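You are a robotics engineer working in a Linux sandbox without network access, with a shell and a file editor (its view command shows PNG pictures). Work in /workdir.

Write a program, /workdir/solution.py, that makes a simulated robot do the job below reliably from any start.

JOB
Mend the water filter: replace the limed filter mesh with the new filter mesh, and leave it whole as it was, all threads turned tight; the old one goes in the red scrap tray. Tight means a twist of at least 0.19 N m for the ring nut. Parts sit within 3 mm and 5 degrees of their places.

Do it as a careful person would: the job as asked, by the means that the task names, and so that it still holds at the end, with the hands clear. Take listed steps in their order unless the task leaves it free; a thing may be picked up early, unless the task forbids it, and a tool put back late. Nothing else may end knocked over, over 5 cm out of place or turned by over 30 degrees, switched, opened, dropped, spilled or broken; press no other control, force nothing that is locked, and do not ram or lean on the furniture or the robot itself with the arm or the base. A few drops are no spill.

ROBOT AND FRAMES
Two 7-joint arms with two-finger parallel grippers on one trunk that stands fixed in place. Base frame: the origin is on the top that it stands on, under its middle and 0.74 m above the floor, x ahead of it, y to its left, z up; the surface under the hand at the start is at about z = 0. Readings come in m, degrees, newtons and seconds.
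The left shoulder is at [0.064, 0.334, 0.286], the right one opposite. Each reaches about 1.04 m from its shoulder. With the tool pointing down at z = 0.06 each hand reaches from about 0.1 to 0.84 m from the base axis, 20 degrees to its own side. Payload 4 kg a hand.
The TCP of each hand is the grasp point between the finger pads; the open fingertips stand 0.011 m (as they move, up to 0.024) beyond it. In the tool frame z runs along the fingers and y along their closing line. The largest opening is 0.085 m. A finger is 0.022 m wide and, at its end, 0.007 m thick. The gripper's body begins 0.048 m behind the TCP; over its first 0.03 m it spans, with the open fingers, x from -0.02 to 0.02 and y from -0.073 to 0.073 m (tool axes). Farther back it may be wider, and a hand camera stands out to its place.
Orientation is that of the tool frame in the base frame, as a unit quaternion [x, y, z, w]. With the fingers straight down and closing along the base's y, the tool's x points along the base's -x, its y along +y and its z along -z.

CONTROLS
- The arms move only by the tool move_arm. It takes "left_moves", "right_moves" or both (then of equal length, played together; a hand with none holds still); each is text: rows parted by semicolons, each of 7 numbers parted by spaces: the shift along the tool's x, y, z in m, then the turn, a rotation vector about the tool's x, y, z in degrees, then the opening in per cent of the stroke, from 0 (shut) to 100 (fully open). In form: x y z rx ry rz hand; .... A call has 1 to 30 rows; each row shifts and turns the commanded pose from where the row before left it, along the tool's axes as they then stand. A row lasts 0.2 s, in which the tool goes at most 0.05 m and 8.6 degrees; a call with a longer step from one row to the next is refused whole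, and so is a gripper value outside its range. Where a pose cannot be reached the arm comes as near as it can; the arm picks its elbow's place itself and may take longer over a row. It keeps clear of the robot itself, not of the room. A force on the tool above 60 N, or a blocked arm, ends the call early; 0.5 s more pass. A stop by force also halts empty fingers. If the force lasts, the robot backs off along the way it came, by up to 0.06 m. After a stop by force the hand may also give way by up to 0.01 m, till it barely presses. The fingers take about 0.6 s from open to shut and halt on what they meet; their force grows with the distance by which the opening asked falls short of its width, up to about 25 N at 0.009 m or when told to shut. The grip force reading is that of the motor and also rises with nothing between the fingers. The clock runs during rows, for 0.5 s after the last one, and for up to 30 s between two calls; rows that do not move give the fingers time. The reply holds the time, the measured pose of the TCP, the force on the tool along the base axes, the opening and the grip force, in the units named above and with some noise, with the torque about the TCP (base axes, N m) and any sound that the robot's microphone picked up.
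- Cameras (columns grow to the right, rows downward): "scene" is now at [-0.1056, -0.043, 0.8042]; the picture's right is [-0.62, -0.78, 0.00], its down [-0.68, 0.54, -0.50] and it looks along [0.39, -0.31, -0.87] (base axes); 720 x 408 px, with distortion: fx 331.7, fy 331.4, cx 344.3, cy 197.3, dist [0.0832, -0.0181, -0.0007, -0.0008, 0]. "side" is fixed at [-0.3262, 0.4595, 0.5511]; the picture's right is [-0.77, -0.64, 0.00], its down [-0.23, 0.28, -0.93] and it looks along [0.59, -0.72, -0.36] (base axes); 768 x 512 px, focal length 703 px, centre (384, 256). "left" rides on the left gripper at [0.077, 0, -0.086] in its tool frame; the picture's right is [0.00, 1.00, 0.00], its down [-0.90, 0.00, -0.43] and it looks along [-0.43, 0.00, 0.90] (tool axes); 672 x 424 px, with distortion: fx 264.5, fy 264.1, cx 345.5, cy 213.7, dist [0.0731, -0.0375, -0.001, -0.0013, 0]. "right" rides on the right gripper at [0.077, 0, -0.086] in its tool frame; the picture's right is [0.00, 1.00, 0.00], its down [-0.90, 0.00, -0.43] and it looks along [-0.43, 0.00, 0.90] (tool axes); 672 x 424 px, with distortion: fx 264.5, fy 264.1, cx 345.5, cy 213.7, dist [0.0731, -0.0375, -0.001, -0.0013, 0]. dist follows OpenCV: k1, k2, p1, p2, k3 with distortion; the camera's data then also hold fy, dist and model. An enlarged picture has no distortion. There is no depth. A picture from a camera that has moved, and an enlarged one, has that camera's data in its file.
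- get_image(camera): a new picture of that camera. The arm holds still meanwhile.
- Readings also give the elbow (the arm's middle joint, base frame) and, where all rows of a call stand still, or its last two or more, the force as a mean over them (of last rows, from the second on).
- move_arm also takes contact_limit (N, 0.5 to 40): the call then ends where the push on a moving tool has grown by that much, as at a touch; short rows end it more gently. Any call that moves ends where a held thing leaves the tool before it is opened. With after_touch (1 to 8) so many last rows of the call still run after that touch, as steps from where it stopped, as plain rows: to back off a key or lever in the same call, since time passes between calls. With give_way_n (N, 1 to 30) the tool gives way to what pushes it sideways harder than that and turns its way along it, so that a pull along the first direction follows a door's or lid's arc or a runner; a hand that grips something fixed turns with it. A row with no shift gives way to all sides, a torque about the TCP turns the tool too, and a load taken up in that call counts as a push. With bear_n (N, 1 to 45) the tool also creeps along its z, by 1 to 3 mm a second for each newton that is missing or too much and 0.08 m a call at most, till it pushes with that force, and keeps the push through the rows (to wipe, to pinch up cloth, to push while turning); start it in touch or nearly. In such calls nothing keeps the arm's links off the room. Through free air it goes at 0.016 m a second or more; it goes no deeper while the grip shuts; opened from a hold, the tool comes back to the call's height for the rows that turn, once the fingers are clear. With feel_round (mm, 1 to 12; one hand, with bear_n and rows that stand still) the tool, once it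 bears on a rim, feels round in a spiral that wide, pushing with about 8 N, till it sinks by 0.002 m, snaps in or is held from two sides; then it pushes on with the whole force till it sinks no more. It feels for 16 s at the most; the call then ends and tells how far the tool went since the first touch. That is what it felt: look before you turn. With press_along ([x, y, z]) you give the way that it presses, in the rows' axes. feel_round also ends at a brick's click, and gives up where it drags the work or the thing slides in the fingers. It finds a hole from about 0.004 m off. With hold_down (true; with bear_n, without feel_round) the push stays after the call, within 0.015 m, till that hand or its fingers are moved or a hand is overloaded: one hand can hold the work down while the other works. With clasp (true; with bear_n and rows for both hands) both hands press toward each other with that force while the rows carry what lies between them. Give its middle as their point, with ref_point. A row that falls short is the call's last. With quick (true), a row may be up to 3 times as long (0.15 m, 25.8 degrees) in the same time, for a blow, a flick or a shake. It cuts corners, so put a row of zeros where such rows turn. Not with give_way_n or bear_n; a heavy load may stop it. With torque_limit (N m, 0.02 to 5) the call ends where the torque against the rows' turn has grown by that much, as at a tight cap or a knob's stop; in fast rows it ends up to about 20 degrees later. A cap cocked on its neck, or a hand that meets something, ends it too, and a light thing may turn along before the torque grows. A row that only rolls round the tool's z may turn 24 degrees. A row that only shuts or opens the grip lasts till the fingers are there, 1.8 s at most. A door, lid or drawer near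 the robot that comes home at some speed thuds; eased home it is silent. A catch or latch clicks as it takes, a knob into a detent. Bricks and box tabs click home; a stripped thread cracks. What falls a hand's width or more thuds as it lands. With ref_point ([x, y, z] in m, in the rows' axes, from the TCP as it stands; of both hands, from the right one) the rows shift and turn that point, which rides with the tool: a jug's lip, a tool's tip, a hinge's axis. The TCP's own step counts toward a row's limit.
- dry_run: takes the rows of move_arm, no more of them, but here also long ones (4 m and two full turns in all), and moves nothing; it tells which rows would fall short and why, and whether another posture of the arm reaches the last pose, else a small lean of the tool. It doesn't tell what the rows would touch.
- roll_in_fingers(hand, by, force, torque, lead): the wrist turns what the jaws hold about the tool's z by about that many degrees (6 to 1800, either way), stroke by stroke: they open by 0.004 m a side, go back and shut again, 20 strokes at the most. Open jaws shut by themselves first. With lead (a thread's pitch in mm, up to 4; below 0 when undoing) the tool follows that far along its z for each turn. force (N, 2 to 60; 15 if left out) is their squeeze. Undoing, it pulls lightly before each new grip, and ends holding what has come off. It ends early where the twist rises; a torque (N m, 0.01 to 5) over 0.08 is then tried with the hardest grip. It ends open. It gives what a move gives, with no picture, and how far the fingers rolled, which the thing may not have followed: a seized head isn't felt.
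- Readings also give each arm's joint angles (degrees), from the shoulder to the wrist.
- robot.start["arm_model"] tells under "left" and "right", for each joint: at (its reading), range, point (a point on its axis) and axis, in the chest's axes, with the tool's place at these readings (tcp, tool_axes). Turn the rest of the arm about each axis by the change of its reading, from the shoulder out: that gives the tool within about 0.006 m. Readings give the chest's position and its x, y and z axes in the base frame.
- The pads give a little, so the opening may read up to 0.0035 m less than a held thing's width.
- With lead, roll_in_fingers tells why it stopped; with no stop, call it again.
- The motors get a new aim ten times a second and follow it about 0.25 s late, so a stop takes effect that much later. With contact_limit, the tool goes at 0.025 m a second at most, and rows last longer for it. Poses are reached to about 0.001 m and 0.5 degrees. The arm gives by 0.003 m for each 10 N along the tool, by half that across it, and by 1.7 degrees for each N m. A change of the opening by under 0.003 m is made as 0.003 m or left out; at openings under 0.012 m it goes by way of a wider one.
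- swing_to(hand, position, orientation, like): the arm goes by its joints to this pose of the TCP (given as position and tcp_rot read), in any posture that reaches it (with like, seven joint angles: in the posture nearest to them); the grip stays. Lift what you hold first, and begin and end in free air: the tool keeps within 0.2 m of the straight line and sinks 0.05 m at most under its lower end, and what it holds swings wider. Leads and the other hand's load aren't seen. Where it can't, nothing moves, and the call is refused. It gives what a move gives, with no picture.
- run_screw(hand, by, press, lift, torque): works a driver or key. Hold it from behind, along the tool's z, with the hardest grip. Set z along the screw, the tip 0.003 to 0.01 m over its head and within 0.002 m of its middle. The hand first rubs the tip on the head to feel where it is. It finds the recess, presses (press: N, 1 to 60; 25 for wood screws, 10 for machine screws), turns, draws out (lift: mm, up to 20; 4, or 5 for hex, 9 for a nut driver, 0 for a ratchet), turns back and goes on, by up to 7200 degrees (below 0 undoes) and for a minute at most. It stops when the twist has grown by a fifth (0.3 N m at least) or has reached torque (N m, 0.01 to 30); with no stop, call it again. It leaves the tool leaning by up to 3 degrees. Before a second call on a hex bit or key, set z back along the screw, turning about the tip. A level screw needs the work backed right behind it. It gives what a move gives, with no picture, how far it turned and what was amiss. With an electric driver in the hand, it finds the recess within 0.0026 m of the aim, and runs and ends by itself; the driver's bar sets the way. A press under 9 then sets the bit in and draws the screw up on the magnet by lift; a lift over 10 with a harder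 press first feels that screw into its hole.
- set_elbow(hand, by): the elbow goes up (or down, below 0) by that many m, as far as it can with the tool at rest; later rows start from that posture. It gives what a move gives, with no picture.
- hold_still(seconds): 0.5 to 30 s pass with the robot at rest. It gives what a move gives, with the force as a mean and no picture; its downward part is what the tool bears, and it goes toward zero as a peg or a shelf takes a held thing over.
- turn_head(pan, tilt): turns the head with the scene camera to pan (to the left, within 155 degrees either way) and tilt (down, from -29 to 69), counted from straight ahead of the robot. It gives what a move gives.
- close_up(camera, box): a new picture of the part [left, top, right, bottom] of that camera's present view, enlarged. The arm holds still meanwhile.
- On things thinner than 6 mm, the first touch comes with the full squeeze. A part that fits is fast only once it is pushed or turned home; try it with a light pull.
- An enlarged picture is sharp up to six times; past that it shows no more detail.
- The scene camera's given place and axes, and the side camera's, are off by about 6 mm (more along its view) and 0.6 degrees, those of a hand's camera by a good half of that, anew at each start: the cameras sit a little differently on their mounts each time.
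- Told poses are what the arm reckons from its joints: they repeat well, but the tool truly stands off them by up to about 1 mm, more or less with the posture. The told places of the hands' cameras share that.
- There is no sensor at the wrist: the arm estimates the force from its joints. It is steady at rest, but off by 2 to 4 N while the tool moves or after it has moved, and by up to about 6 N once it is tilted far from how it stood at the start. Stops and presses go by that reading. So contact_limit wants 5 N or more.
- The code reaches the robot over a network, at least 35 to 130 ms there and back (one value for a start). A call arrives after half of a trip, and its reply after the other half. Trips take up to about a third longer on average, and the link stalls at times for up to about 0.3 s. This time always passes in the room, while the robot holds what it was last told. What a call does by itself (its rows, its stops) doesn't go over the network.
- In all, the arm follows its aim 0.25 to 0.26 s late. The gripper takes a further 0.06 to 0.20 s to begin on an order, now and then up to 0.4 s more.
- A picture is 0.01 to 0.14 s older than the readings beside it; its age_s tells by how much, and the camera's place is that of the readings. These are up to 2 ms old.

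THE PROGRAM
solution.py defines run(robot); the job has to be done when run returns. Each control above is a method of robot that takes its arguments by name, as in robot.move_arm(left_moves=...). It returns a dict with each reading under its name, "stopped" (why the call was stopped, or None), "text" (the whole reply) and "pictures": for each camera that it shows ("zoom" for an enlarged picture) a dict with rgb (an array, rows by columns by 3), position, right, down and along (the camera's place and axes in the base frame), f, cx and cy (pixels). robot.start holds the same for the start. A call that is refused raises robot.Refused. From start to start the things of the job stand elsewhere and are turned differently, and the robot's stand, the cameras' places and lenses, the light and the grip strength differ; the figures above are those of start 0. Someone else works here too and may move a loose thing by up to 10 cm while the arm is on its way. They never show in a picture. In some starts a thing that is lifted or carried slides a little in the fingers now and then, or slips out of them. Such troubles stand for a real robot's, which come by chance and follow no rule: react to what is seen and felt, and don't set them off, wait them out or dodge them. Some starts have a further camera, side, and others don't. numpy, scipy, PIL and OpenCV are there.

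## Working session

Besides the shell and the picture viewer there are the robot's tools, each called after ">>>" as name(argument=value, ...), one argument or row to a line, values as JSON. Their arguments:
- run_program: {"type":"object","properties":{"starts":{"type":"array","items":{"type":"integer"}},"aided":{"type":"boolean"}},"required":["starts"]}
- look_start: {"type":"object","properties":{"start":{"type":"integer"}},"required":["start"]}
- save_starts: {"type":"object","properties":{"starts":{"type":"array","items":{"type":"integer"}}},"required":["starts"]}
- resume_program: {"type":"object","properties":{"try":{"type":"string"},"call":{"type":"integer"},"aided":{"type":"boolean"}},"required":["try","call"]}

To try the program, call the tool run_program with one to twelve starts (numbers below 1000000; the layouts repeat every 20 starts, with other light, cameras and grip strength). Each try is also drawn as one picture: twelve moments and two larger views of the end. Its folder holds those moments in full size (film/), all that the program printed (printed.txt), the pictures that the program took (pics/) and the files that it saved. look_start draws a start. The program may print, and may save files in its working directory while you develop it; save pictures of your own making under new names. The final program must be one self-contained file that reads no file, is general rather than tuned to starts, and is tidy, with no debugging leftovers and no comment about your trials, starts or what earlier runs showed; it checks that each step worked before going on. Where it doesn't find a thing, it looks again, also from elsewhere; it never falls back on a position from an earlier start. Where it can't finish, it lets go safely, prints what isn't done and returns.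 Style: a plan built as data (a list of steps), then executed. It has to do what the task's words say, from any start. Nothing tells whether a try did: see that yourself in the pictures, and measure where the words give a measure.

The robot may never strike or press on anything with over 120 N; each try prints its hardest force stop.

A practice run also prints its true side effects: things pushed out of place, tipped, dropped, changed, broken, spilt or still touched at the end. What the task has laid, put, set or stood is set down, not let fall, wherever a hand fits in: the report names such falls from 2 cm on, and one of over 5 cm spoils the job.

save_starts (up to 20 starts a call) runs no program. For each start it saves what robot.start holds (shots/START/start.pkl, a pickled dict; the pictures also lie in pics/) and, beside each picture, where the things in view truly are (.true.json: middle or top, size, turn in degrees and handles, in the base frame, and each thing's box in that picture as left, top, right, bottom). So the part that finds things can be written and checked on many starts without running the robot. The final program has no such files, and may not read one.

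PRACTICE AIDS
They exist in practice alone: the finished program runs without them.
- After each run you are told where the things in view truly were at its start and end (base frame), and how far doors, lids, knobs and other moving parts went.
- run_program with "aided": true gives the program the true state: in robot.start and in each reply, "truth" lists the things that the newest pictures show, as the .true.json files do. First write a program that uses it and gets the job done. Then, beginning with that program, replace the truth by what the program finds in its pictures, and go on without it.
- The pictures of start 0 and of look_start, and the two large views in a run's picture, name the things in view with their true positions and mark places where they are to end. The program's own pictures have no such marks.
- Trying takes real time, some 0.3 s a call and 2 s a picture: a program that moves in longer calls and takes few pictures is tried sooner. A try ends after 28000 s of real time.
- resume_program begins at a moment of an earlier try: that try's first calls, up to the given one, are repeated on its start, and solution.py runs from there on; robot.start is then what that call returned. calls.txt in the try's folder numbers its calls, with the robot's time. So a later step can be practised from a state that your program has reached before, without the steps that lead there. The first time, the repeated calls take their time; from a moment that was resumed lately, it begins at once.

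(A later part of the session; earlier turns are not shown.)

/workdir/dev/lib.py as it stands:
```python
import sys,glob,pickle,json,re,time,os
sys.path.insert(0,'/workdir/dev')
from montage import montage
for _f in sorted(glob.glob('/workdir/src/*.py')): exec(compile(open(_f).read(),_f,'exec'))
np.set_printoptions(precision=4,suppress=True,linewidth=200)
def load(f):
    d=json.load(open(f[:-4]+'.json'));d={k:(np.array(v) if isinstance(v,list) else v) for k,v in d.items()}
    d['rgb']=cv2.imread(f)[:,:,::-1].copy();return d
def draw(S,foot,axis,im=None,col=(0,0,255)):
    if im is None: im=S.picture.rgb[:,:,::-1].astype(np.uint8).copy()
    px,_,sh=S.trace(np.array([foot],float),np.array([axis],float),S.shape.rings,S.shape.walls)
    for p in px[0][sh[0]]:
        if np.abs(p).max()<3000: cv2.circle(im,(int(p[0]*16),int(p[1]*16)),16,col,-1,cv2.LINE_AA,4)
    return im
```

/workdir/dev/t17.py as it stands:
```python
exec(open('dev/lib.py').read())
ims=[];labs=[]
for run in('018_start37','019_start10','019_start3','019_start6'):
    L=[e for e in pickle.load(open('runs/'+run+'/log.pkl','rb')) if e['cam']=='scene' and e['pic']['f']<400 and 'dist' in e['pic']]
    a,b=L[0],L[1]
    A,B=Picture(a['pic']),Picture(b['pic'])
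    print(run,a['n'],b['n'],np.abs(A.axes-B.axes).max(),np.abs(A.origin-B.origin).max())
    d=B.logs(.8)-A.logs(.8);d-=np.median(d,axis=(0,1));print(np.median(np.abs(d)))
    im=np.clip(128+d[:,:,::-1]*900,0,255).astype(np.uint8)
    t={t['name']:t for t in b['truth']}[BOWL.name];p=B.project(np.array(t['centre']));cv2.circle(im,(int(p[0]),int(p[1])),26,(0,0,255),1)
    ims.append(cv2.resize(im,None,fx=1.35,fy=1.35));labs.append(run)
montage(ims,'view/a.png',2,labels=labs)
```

View /workdir/view/a.png

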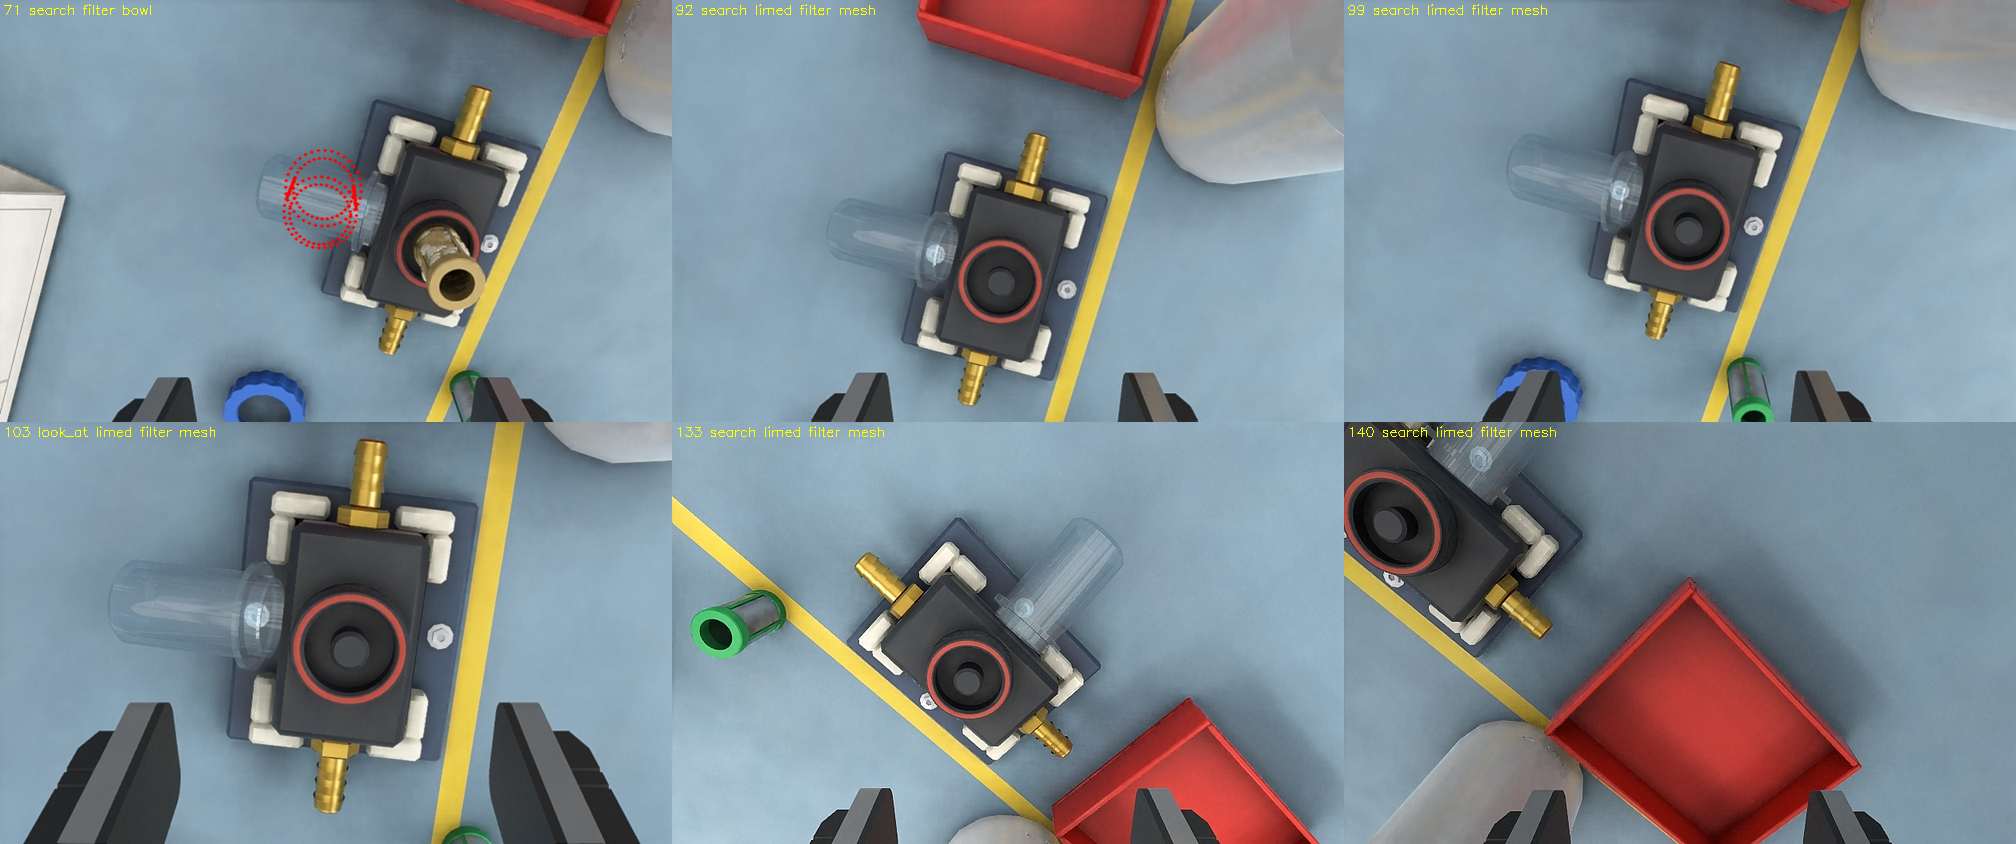

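```bash
cd /workdir && sed -i "s/,'019_start6')/,'019_start1')/" dev/t17.py && python3 dev/t17.py && echo written
```

```text
018_start37 6 76 0.00010000000000000005 0.0
0.0037136078
019_start10 7 81 0.0 0.0
0.004555702
019_start3 7 77 0.00010000000000000005 0.0
0.008795261
019_start1 6 128 0.0 0.0
0.007236004
written
```

View /workdir/view/a.png

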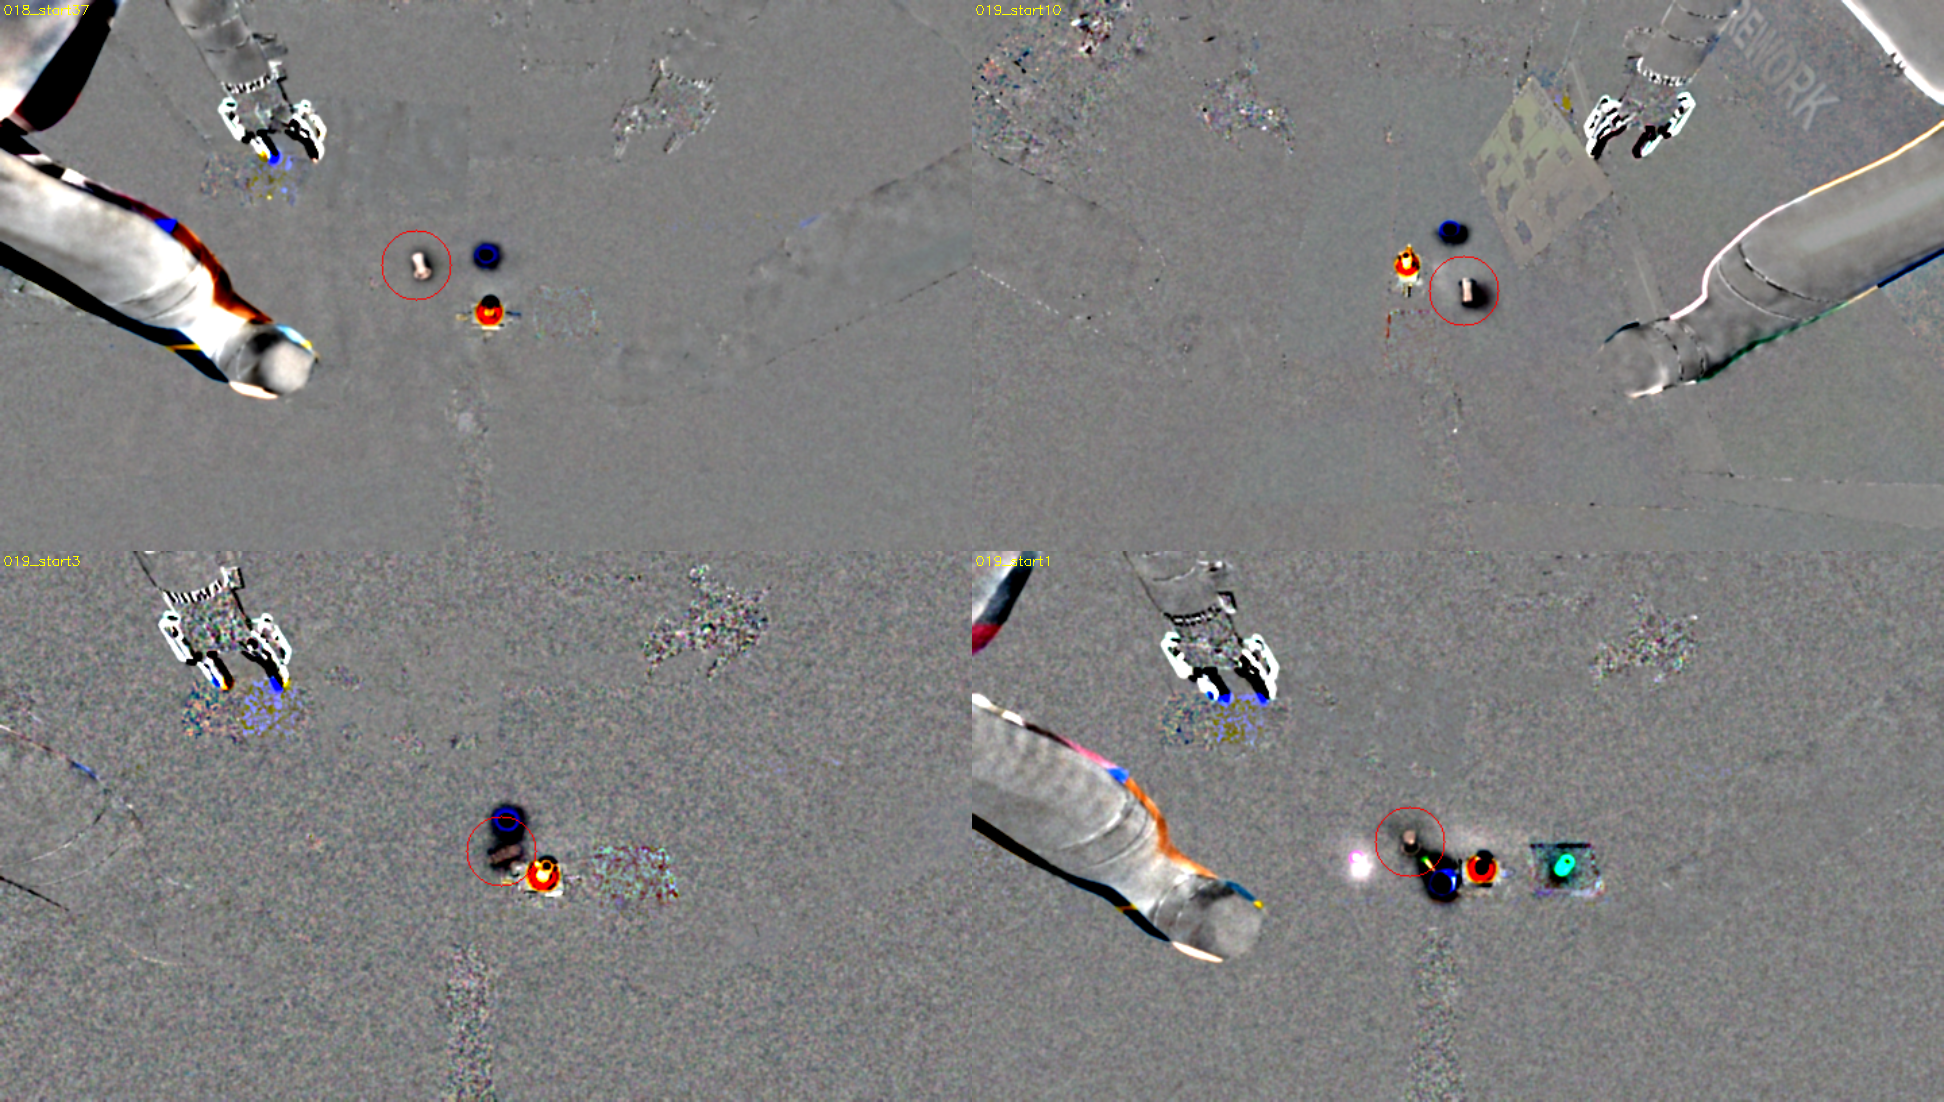

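```bash
cd /workdir && wc -l src/*.py dev/*.py && cat src/10_head.py src/20_picture.py src/25_outline.py
```

```text
   190 src/10_head.py
   124 src/20_picture.py
   147 src/25_outline.py
   256 src/30_arm.py
   124 src/40_room.py
    42 src/50_eye.py
   202 src/55_things.py
   544 src/60_job.py
    62 dev/aid1.py
    74 dev/base.py
     6 dev/dbg.py
    21 dev/drop.py
    20 dev/e1.py
    19 dev/e2.py
    18 dev/e3.py
    19 dev/e4.py
     2 dev/ed.py
    16 dev/exp1.py
    61 dev/fake.py
    14 dev/lib.py
    98 dev/log.py
    14 dev/montage.py
    21 dev/overlay.py
    23 dev/sum.py
    10 dev/t1.py
    18 dev/t10.py
    14 dev/t11.py
    21 dev/t12.py
    16 dev/t13.py
     7 dev/t14.py
    20 dev/t15.py
    16 dev/t16.py
    12 dev/t17.py
    12 dev/t2.py
    25 dev/t3.py
    18 dev/t4.py
    17 dev/t5.py
    19 dev/t6.py
    35 dev/t7.py
    22 dev/t8.py
    18 dev/t9.py
    17 dev/t_room.py
    25 dev/t_scene.py
  2459 total
"""Mend the water filter: ring nut, bowl and limed mesh come off; the new mesh, bowl and nut go on.

Lengths are in metres and angles in degrees, in the base frame. A hand's pose is
[x, y, z, heading, tilt]: the heading is the compass direction of the camera side of the hand,
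and the tilt leans the fingers toward it, about their closing line.
"""
from contextlib import suppress
from dataclasses import dataclass
from itertools import islice

import cv2
import numpy as np
from scipy import ndimage, optimize
from scipy.spatial.transform import Rotation

UP = np.array([0.0, 0.0, 1.0])
HEADINGS = np.arange(0.0, 360.0, 15.0)
STROKE = 0.085


class Trouble(Exception):
    """A step cannot be finished."""


class Setback(Exception):
    """Something did not go as meant: the step begins anew from how things now stand."""


# ---------------------------------------------------------------------------- the parts

@dataclass(frozen=True)
class Shape:
    """What a camera sees of a round thing.

    A ring is (radius, height, end, outer): it shows whole from beyond its end (1 the top, -1 the
    foot), and an outer one also shows on the side toward the camera. A wall is (radius, from, to).
    """
    colour: str
    rings: tuple
    walls: tuple = ()
    paint: tuple = ()   # rings that lie on faces of its colour

    @property
    def middle(self):
        return max(ring[1] for ring in self.rings) / 2


def mesh_shape(colour):
    return Shape(colour,
                 rings=((0.0125, 0.0534, 1, 1), (0.0077, 0.054, 1, 0), (0.0125, 0.046, 0, 1),
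                        (0.0125, 0.0006, -1, 1), (0.0077, 0.0, -1, 0), (0.0125, 0.008, 0, 1)),
                 walls=((0.0125, 0.0, 0.008), (0.0116, 0.008, 0.046), (0.0125, 0.046, 0.054)),
                 paint=((0.01, 0.054, 1, 0), (0.0125, 0.05, 0, 1), (0.01, 0.0, -1, 0), (0.0125, 0.004, 0, 1)))


NUT_SHAPE = Shape("blue",
                  rings=((0.0282, 0.017, 1, 1), (0.0195, 0.017, 1, 0), (0.0185, 0.016, 1, 0), (0.0282, 0.0, -1, 1),
                         (0.0245, 0.0, -1, 0), (0.0236, 0.001, -1, 0), (0.0184, 0.013, -1, 0)),
                  paint=((0.0235, 0.017, 1, 0), (0.028, 0.008, 0, 1), (0.026, 0.0, -1, 0)))
BOWL_SHAPE = Shape("clear",
                   rings=((0.015, 0.066, 1, 1), (0.018, 0.063, 1, 1), (0.0225, 0.009, 0, 1), (0.018, 0.009, 0, 1)),
                   walls=((0.018, 0.009, 0.063),))
SEAL_SHAPE = Shape("red", rings=((0.0185, 0.0, 1, 0), (0.0215, 0.0, 1, 0)), paint=((0.02, 0.0, 1, 0),))
RING_POINTS = 36


@dataclass(frozen=True)
class Part:
    name: str
    shape: Shape
    height: float
    radius: float       # at its widest
    width: float        # where the fingers take it
    grip: float         # height of the grasp point above its foot
    seat: float         # height of its foot when it is put on the filter head
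    over: float         # height of what it must be lifted over there
    reversible: bool = False

    @property
    def opening(self):
        return min(self.width + 0.035, STROKE)

    @property
    def fingertips(self):
        """How far beyond the grasp point the fingers end when they hold it."""
        return 0.024 - 0.013 * (self.width / STROKE) ** 2.5

    @property
    def droop(self):
        """The slope of its axis when it lies on its side."""
        return (self.radius - self.width / 2) / self.height

    @property
    def rests(self):
        """The ways its axis can point when it is at rest: standing, on its top, on its side."""
        lying = unit(level(HEADINGS) - self.droop * UP)
        return [UP[None], lying[HEADINGS < 180.0]] if self.reversible else [UP[None], -UP[None], lying]

    def depth(self, axis):
        """How far it reaches below its middle when its axis points this way."""
        aside, rise = np.linalg.norm(axis[..., :2], axis=-1), axis[..., 2] * self.height / 2
        return np.maximum(self.radius * aside + rise, self.width / 2 * aside - rise)

    def middle(self, place):
        return place.at(self.height / 2)

    def lowest(self, place):
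        """Its lowest level, as a point under its middle."""
        return self.middle(place) - self.depth(place.axis) * UP

    def lean(self, axis):
        """The hand's tilt at which it is upright, given its axis in the tool frame."""
        lean = np.degrees(np.arctan2(axis[..., 0], -axis[..., 2]))
        return wrap(2 * lean) / 2 if self.reversible else lean


NUT = Part("ring nut", NUT_SHAPE, 0.017, 0.029, 0.058, 0.0235, 0.0495, 0.112)
BOWL = Part("filter bowl", BOWL_SHAPE, 0.066, 0.0225, 0.036, 0.046, 0.046, 0.097)
OLD_MESH = Part("limed filter mesh", mesh_shape("beige"), 0.054, 0.0125, 0.025, 0.045, 0.043, 0.055, reversible=True)
NEW_MESH = Part("new filter mesh", mesh_shape("green"), 0.054, 0.0125, 0.025, 0.045, 0.043, 0.055, reversible=True)

NUT_TIGHT_Z = 0.043     # foot of the ring nut when it is screwed home
NUT_PITCH_MM = 3.0
NUT_TORQUE = 0.4        # N m, well above the 0.19 asked for
HEAD_RADIUS, SEAL_Z, HOSE_TAIL_Z = 0.08, 0.052, 0.025
TRAY_RIM, TRAY_FLOOR = 0.035, 0.004
# Half length, half width, rounding and height of the nest's plate and corners, and of the head's tails, body and spigot.
HEAD_BLOCKS = ((0.06, 0.049, 0.0, 0.008), (0.056, 0.038, 0.0, 0.022), (0.072, 0.0, 0.009, 0.034),
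               (0.045, 0.028, 0.0, 0.04), (0.0, 0.0, 0.023, 0.055))


@dataclass
class Place:
    """Where a part is: the middle of its foot, and the direction from there to its top."""
    foot: np.ndarray
    axis: np.ndarray

    def at(self, height):
        return self.foot + height * self.axis

    @property
    def upright(self):
        return self.axis[2] > 0.98


def standing(xy, z=0.0):
    return Place(np.array([xy[0], xy[1], z], float), UP)


# ---------------------------------------------------------------------------- geometry

def unit(v):
    return v / np.linalg.norm(v, axis=-1, keepdims=True)


def wrap(angle):
    return (angle + 180.0) % 360.0 - 180.0


def level(heading):
    """The level unit vector of a compass direction."""
    a = np.radians(heading)
    return np.stack([np.cos(a), np.sin(a), np.zeros_like(a)], -1)


def bearing(v):
    return np.degrees(np.arctan2(v[..., 1], v[..., 0]))


def axes_of(pose):
    """The tool's x, y and z, as the columns of a matrix, for one pose or many."""
    ahead, tilt = level(pose[..., 3]), np.radians(pose[..., 4:5])
    x = np.cos(tilt) * ahead + np.sin(tilt) * UP
    z = np.sin(tilt) * ahead - np.cos(tilt) * UP
    return np.stack([x, np.cross(z, x), z], -1)


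def shifted(pose, by):
    return pose + np.concatenate([by, np.zeros(np.shape(by)[:-1] + (2,))], -1)


def drawn_back(pose, by):
    """The pose moved back along the fingers."""
    return shifted(pose, -by * axes_of(pose)[..., 2])


def string_of_balls(start, end, count):
    steps = np.linspace(0.0, 1.0, count)[:, None]
    return np.asarray(start)[..., None, :] * (1 - steps) + np.asarray(end)[..., None, :] * steps


# ---------------------------------------------------------------------------- pictures

class Picture:
    """A picture with its camera; mount is the camera's error: shift and turn, in its own axes."""

    def __init__(self, data, mount=np.zeros(6)):
        self.data = data
        self.rgb = np.asarray(data["rgb"], np.float32)
        self.size = np.array(self.rgb.shape[1::-1])
        self.focal = np.array([data["f"], data.get("fy", data["f"])])
        self.centre = np.array([data["cx"], data["cy"]])
        self.dist = np.array(data.get("dist", np.zeros(5)), float)
        self.remount(mount)

    def remount(self, mount):
        self.mount = mount
        told = np.column_stack([self.data["right"], self.data["down"], self.data["along"]])
        self.origin = self.data["position"] + told @ mount[:3]
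        self.axes = told @ Rotation.from_rotvec(mount[3:]).as_matrix()

    def project(self, points):
        local = (points - self.origin) @ self.axes
        flat = local[..., :2] / np.maximum(local[..., 2:], 1e-3)
        x, y = flat[..., 0], flat[..., 1]
        k1, k2, p1, p2, _ = self.dist
        r2 = np.minimum(x * x + y * y, 2.5)
        gain = 1 + r2 * (k1 + k2 * r2)
        bent = np.stack([x * gain + 2 * p1 * x * y + p2 * (r2 + 2 * x * x),
                         y * gain + 2 * p2 * x * y + p1 * (r2 + 2 * y * y)], -1)
        return self.centre - 0.5 + self.focal * bent

    def on_level(self, pixels, z):
        """The points at height z that these pixels show."""
        flat = (np.reshape(pixels, (-1, 1, 2)) + 0.5 - self.centre) / self.focal
        flat = cv2.undistortPoints(flat.astype(np.float64), np.eye(3), self.dist)[:, 0]
        rays = np.column_stack([flat, np.ones(len(flat))]) @ self.axes.T
        points = self.origin + rays * ((z - self.origin[2]) / np.minimum(rays[:, 2:], -1e-3))
        return points.reshape(np.shape(pixels)[:-1] + (3,))

    def pixel_size(self, point):
        """How many metres a pixel spans at this point."""
        return float((point - self.origin) @ self.axes[:, 2] / self.focal[0])

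    def shows(self, pixels):
        return np.all((pixels >= 1) & (pixels <= self.size - 2), axis=-1)

    def cover(self, balls, margin=0.0):
        """A mask of the pixels that these balls hide."""
        mask = np.zeros(self.rgb.shape[:2], np.uint8)
        shell = unit(np.array([(x, y, z) for x in (-1, 0, 1) for y in (-1, 0, 1) for z in (-1, 0, 1) if x or y or z], float))
        for ball in balls:
            if (ball[:3] - self.origin) @ self.axes[:, 2] > ball[3] + margin + 0.01:
                pixels = self.project(ball[:3] + (1.05 * ball[3] + margin) * shell)
                cv2.fillConvexPoly(mask, cv2.convexHull(np.clip(pixels, -5000, 5000).round().astype(np.int32)), 1)
        return mask > 0

    def logs(self, blur):
        """The logarithms of red, green and blue: in them, light and colour cast are plain offsets."""
        return np.log(cv2.GaussianBlur(self.rgb, (0, 0), blur) + 10.0)


def sample(image, pixels):
    """The values of an image, of one channel or several, at pixels between its own."""
    flat = np.clip(pixels.reshape(-1, 2), -10, 10000).astype(np.float32)
    rows = np.vstack([flat, np.zeros((-len(flat) % 1024, 2), np.float32)]).reshape(-1, 1024, 2)
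    values = cv2.remap(image.astype(np.float32, copy=False), rows, None, cv2.INTER_LINEAR, borderMode=cv2.BORDER_REPLICATE)
    return values.reshape((-1,) + image.shape[2:])[:len(flat)].reshape(pixels.shape[:-1] + image.shape[2:])


def hue(logs, colour):
    """How strongly each pixel has the colour; the bench is near 0 and the colour itself near 1."""
    red, green, blue = np.moveaxis(logs, -1, 0)
    return {"blue": lambda: (blue - 0.5 * (red + green) - 0.25) / 0.6,
            "green": lambda: (green - np.maximum(red, blue) + 0.12) / 0.65,
            "red": lambda: (red - np.maximum(green, blue) + 0.2) / 0.9,
            "beige": lambda: (np.minimum(red, green + 0.2) - blue + 0.3) / 0.75}[colour]()


def disc(radius):
    return cv2.getStructuringElement(cv2.MORPH_ELLIPSE, (2 * int(radius) + 1,) * 2)


class BenchView:
    """A picture of the whole bench, sorted into bare bench, the robot, and things."""

    def __init__(self, picture, robot_balls):
        self.picture = picture
        self.robot = picture.cover(robot_balls, 0.012)
        logs = picture.logs(1.0)
        probes = picture.project(np.array([(x, y, 0.0) for x in np.linspace(0.0, 0.45, 19) for y in np.linspace(-0.3, 0.3, 25)]))
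        probes = probes[picture.shows(probes)]
        bench = np.median(sample(logs, probes), axis=0)
        self.logs = picture.logs(0.7) - bench + np.log([125.0, 155.0, 175.0])
        shade = (logs - bench).mean(axis=-1)
        tint = np.linalg.norm(logs - bench - shade[..., None], axis=-1)
        self.plain = (tint < 0.085) & (shade > -0.55) & (shade < 0.35)
        # Painted lines and small parts do not break the bench up.
        cell = picture.pixel_size(np.array([0.2, 0.0, 0.0]))
        solid = cv2.morphologyEx(self.plain.astype(np.uint8), cv2.MORPH_OPEN, disc(0.008 / cell))
        labels, _ = ndimage.label(cv2.morphologyEx(solid, cv2.MORPH_CLOSE, disc(0.018 / cell)))
        hits = np.bincount(labels[probes[:, 1].astype(int), probes[:, 0].astype(int)])
        hits[0] = 0
        self.bare = np.isin(labels, np.flatnonzero(hits > 0.05 * len(probes)))
        self.plain &= self.bare

    def patches(self, colour, z, areas, reach):
        """The points at height z of patches of a colour that have bench round them, the likeliest first."""
        labels, count = ndimage.label(cv2.morphologyEx((hue(self.logs, colour) > 0.5).astype(np.uint8), cv2.MORPH_CLOSE, disc(2)))
        found = []
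        for label in range(1, count + 1):
            pixels = np.argwhere(labels == label)[:, ::-1].astype(float)
            points = self.picture.on_level(pixels, z)
            middle = np.median(points, axis=0)
            area = len(pixels) * self.picture.pixel_size(middle) ** 2
            if not areas[0] < area < areas[1] or np.linalg.norm(middle[:2]) > 1.3:
                continue
            ring = self.picture.project(middle + reach * level(np.arange(0.0, 360.0, 10.0)))
            open_view = self.picture.shows(ring) & (sample(self.robot, ring) < 0.5)
            share = sample(self.bare, ring)[open_view].sum() / max(open_view.sum(), 6)
            if share > 0.4:
                found.append((share * np.sqrt(area), points))
        return [points for _, points in sorted(found, key=lambda item: -item[0])]



# ---------------------------------------------------------------------------- outlines of round parts

CHANCE = 0.15           # an outline matches this well on anything
FAINT = 0.29            # this well, it may be the part
SURE = 0.36             # this well, it is the part that was expected there
PLAIN = 0.5             # this well, it is the part wherever it is


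@dataclass
class Fit:
    """An outline laid on a picture: how well it matches, and that weighted by how much of it shows."""
    place: Place = None
    match: float = 0.0
    weight: float = -1.0

    def __bool__(self):
        return bool(self.match > SURE)


def strongest(fits):
    return max(fits, key=lambda fit: fit.weight, default=Fit())


class Sight:
    """A picture made ready for laying the outline of a part on it."""

    def __init__(self, picture, shape):
        self.picture, self.shape = picture, shape
        logs = picture.logs(1.0)
        gy, gx = np.gradient(logs, axis=(0, 1))
        # An edge's direction is kept as twice its angle, so that it is the same from either side.
        turn = ((gx + 1j * gy) ** 2).sum(axis=-1)
        strength = np.sqrt(np.abs(turn)).astype(np.float32)
        across = np.dstack([np.cos(np.angle(turn) / 2), np.sin(np.angle(turn) / 2)])
        grid = np.dstack(np.meshgrid(*map(np.arange, picture.size)))
        crest = (strength >= sample(strength, grid + across)) & (strength >= sample(strength, grid - across))
        turn *= crest / (np.abs(turn) + (3.0 * np.median(strength)) ** 2 + 1e-9)
        self.edges = np.dstack([turn.real, turn.imag]).astype(np.float32)
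        self.paint = np.clip(2.0 * hue(logs, shape.colour) - 0.4, 0.0, 1.0) if shape.paint else None
        self.blurred = {}

    def trace(self, feet, axes, rings, walls=()):
        """Pixels along rings and walls of parts at many places, their directions, and which of them show."""
        view = self.picture.origin - feet
        above = np.sum(view * axes, -1, keepdims=True)
        aside = np.linalg.norm(view - above * axes, axis=-1, keepdims=True) + 1e-9
        front = (view - above * axes) / aside
        radius, height, end, outer = np.repeat(np.array(rings, float), RING_POINTS, axis=0).T
        angle = np.tile(np.arange(0.5, RING_POINTS) * 2 * np.pi / RING_POINTS, (len(feet), len(rings)))
        shows = (end * (above - height) > 0) | (outer * (aside * np.cos(angle) - radius) > 0) | (self.shape.colour == "clear")
        for wall_radius, low, high in walls:
            heights = np.repeat(np.arange(low + 0.0015, high, 0.003), 2)
            graze = np.arccos(np.minimum(wall_radius / aside, 1.0)) * (-1) ** np.arange(len(heights))
            radius, height = np.append(radius, np.full(len(heights), wall_radius)), np.append(height, heights)
            angle, shows = np.hstack([angle, graze]), np.hstack([shows, graze != 0])
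        cos, sin = np.cos(angle)[..., None], np.sin(angle)[..., None]
        front, side, axes = front[:, None], np.cross(axes, front)[:, None], axes[:, None]
        points = feet[:, None] + height[:, None] * axes + radius[:, None] * (cos * front + sin * side)
        onward = cos * side - sin * front
        onward[:, len(rings) * RING_POINTS:] = axes
        pixels = self.picture.project(points)
        return pixels, self.picture.project(points + 1e-4 * onward) - pixels, shows

    def match(self, feet, axes, blur):
        """How well edges and colour bear out a part at each of many places, from 0 to 1, and the weights."""
        if blur not in self.blurred:
            self.blurred[blur] = cv2.GaussianBlur(self.edges, (0, 0), blur) * 2.5 * blur
        pixels, onward, shows = self.trace(feet, axes, self.shape.rings, self.shape.walls)
        normal = -(unit(onward + 1e-12) @ [1.0, 1j]) ** 2
        field = sample(self.blurred[blur], pixels)
        agree = np.tanh(field[..., 0] * normal.real + field[..., 1] * normal.imag) / np.tanh(1.0)
        score = np.sum(agree * shows * self.picture.shows(pixels), -1) / np.maximum(shows.sum(-1), 1)
        share = shows.mean(-1)
        if self.paint is not None:
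            pixels, _, shows = self.trace(feet, axes, self.shape.paint)
            painted = np.sum(sample(self.paint, pixels) * shows * self.picture.shows(pixels), -1) / np.maximum(shows.sum(-1), 1)
            score = np.maximum(score, 0.0) * np.minimum(painted + 0.4, 1.0) * np.minimum(4.0 * painted, 1.0)
        return score, (score - CHANCE) * share

    def fit(self, place, reach, shifts=np.eye(3), turns=()):
        """Shift and turn the outline from a place till it fits best."""
        middle = self.shape.middle
        freedom = np.array([(*way, 0, 0, 0) for way in shifts] + [(0, 0, 0, *way / 0.025) for way in turns])

        def places(rows):
            moves = rows @ freedom
            axes = Rotation.from_rotvec(moves[:, 3:]).apply(place.axis)
            return place.at(middle) + moves[:, :3] - middle * axes, axes

        random = np.random.default_rng(0)
        best, spread = np.zeros(len(freedom)), np.eye(len(freedom)) * reach ** 2
        widest = np.clip(0.4 * reach / self.picture.pixel_size(place.at(middle)), 1.2, 6.0)
        for blur in np.repeat(np.geomspace(widest, 1.2, 3), (6, 5, 9)):
            steps = random.standard_normal((60, len(best))) @ np.linalg.cholesky(spread).T
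            steps = np.vstack([steps, -steps])
            good = steps[np.argsort(-self.match(*places(best + steps), blur)[1])[:15]]
            best = best + good.mean(axis=0)
            spread = 0.45 * spread + 0.55 * good.T @ good / len(good)
        feet, axes = places(best[None])
        return Fit(Place(feet[0], axes[0]), *np.ravel(self.match(feet, axes, 1.2)))

    def best(self, middles, axes, step, **freedom):
        """The best fit from the likeliest of many places, which lie a step apart."""
        pixels = self.picture.project(middles)
        worth = self.picture.shows(pixels) & ((middles - self.picture.origin) @ self.picture.axes[:, 2] > 0.04)
        if worth.any():
            cell = np.median([self.picture.pixel_size(middle) for middle in middles[worth][::50]])
            signs = self.paint > 0.5 if self.paint is not None else np.linalg.norm(cv2.GaussianBlur(self.edges, (0, 0), 2), axis=-1) > 0.08
            worth &= sample(ndimage.distance_transform_edt(~signs), pixels) * cell < 0.025
        if not worth.any():
            return Fit()
        feet, axes = middles[worth] - self.shape.middle * axes[worth], axes[worth]
        blur = float(np.clip(0.4 * step / cell, 1.2, 6.0))
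        scores = np.concatenate([self.match(feet[k:k + 2000], axes[k:k + 2000], blur)[1] for k in range(0, len(feet), 2000)])
        fits = []
        for _ in range(4):
            k = scores.argmax()
            fits.append(self.fit(Place(feet[k], axes[k]), 0.6 * step, **freedom))
            scores[np.linalg.norm(feet - feet[k], axis=-1) < 2 * step] = -1.0
        return strongest(fits)

    def raised(self, fit, by):
        """A fit moved along the line of sight till it is so much higher."""
        ray = fit.place.at(self.shape.middle) - self.picture.origin
        return Fit(Place(fit.place.foot + ray * by / ray[2], fit.place.axis), fit.match, fit.weight)

    def on_level(self, part, near, reach, axes=UP[None]):
        """Look for a part that rests on the level of a point, within reach of it, with one of these axes."""
        lying = abs(axes[0, 2]) < 0.9
        step = 0.004 if lying else 0.003
        points = near + round_patch(reach, step)
        axes, points = np.tile(axes, (len(points), 1)), np.repeat(points, len(axes), axis=0)
        return self.best(points + part.depth(axes)[:, None] * UP, axes, step, turns=(UP,) if lying else ())

    def anyhow(self, part, near, reach, heights):
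        """Look for a part that is turned any way, with its middle within reach of a point and at these heights."""
        rises = np.linspace(0.0 if part.reversible else -1.0, 1.0, 32 if part.reversible else 64)
        axes = np.sqrt(1 - rises[:, None] ** 2) * level(137.5 * np.arange(len(rises))) + rises[:, None] * UP
        points = np.vstack([near + z * UP + round_patch(reach, 0.006) for z in heights])
        return self.best(np.repeat(points, len(axes), axis=0), np.tile(axes, (len(points), 1)), 0.006, turns=np.eye(3))


def round_patch(radius, step):
    offsets = np.arange(-radius, radius + step, step)
    return np.array([(x, y, 0.0) for x in offsets for y in offsets if np.hypot(x, y) <= radius])
```

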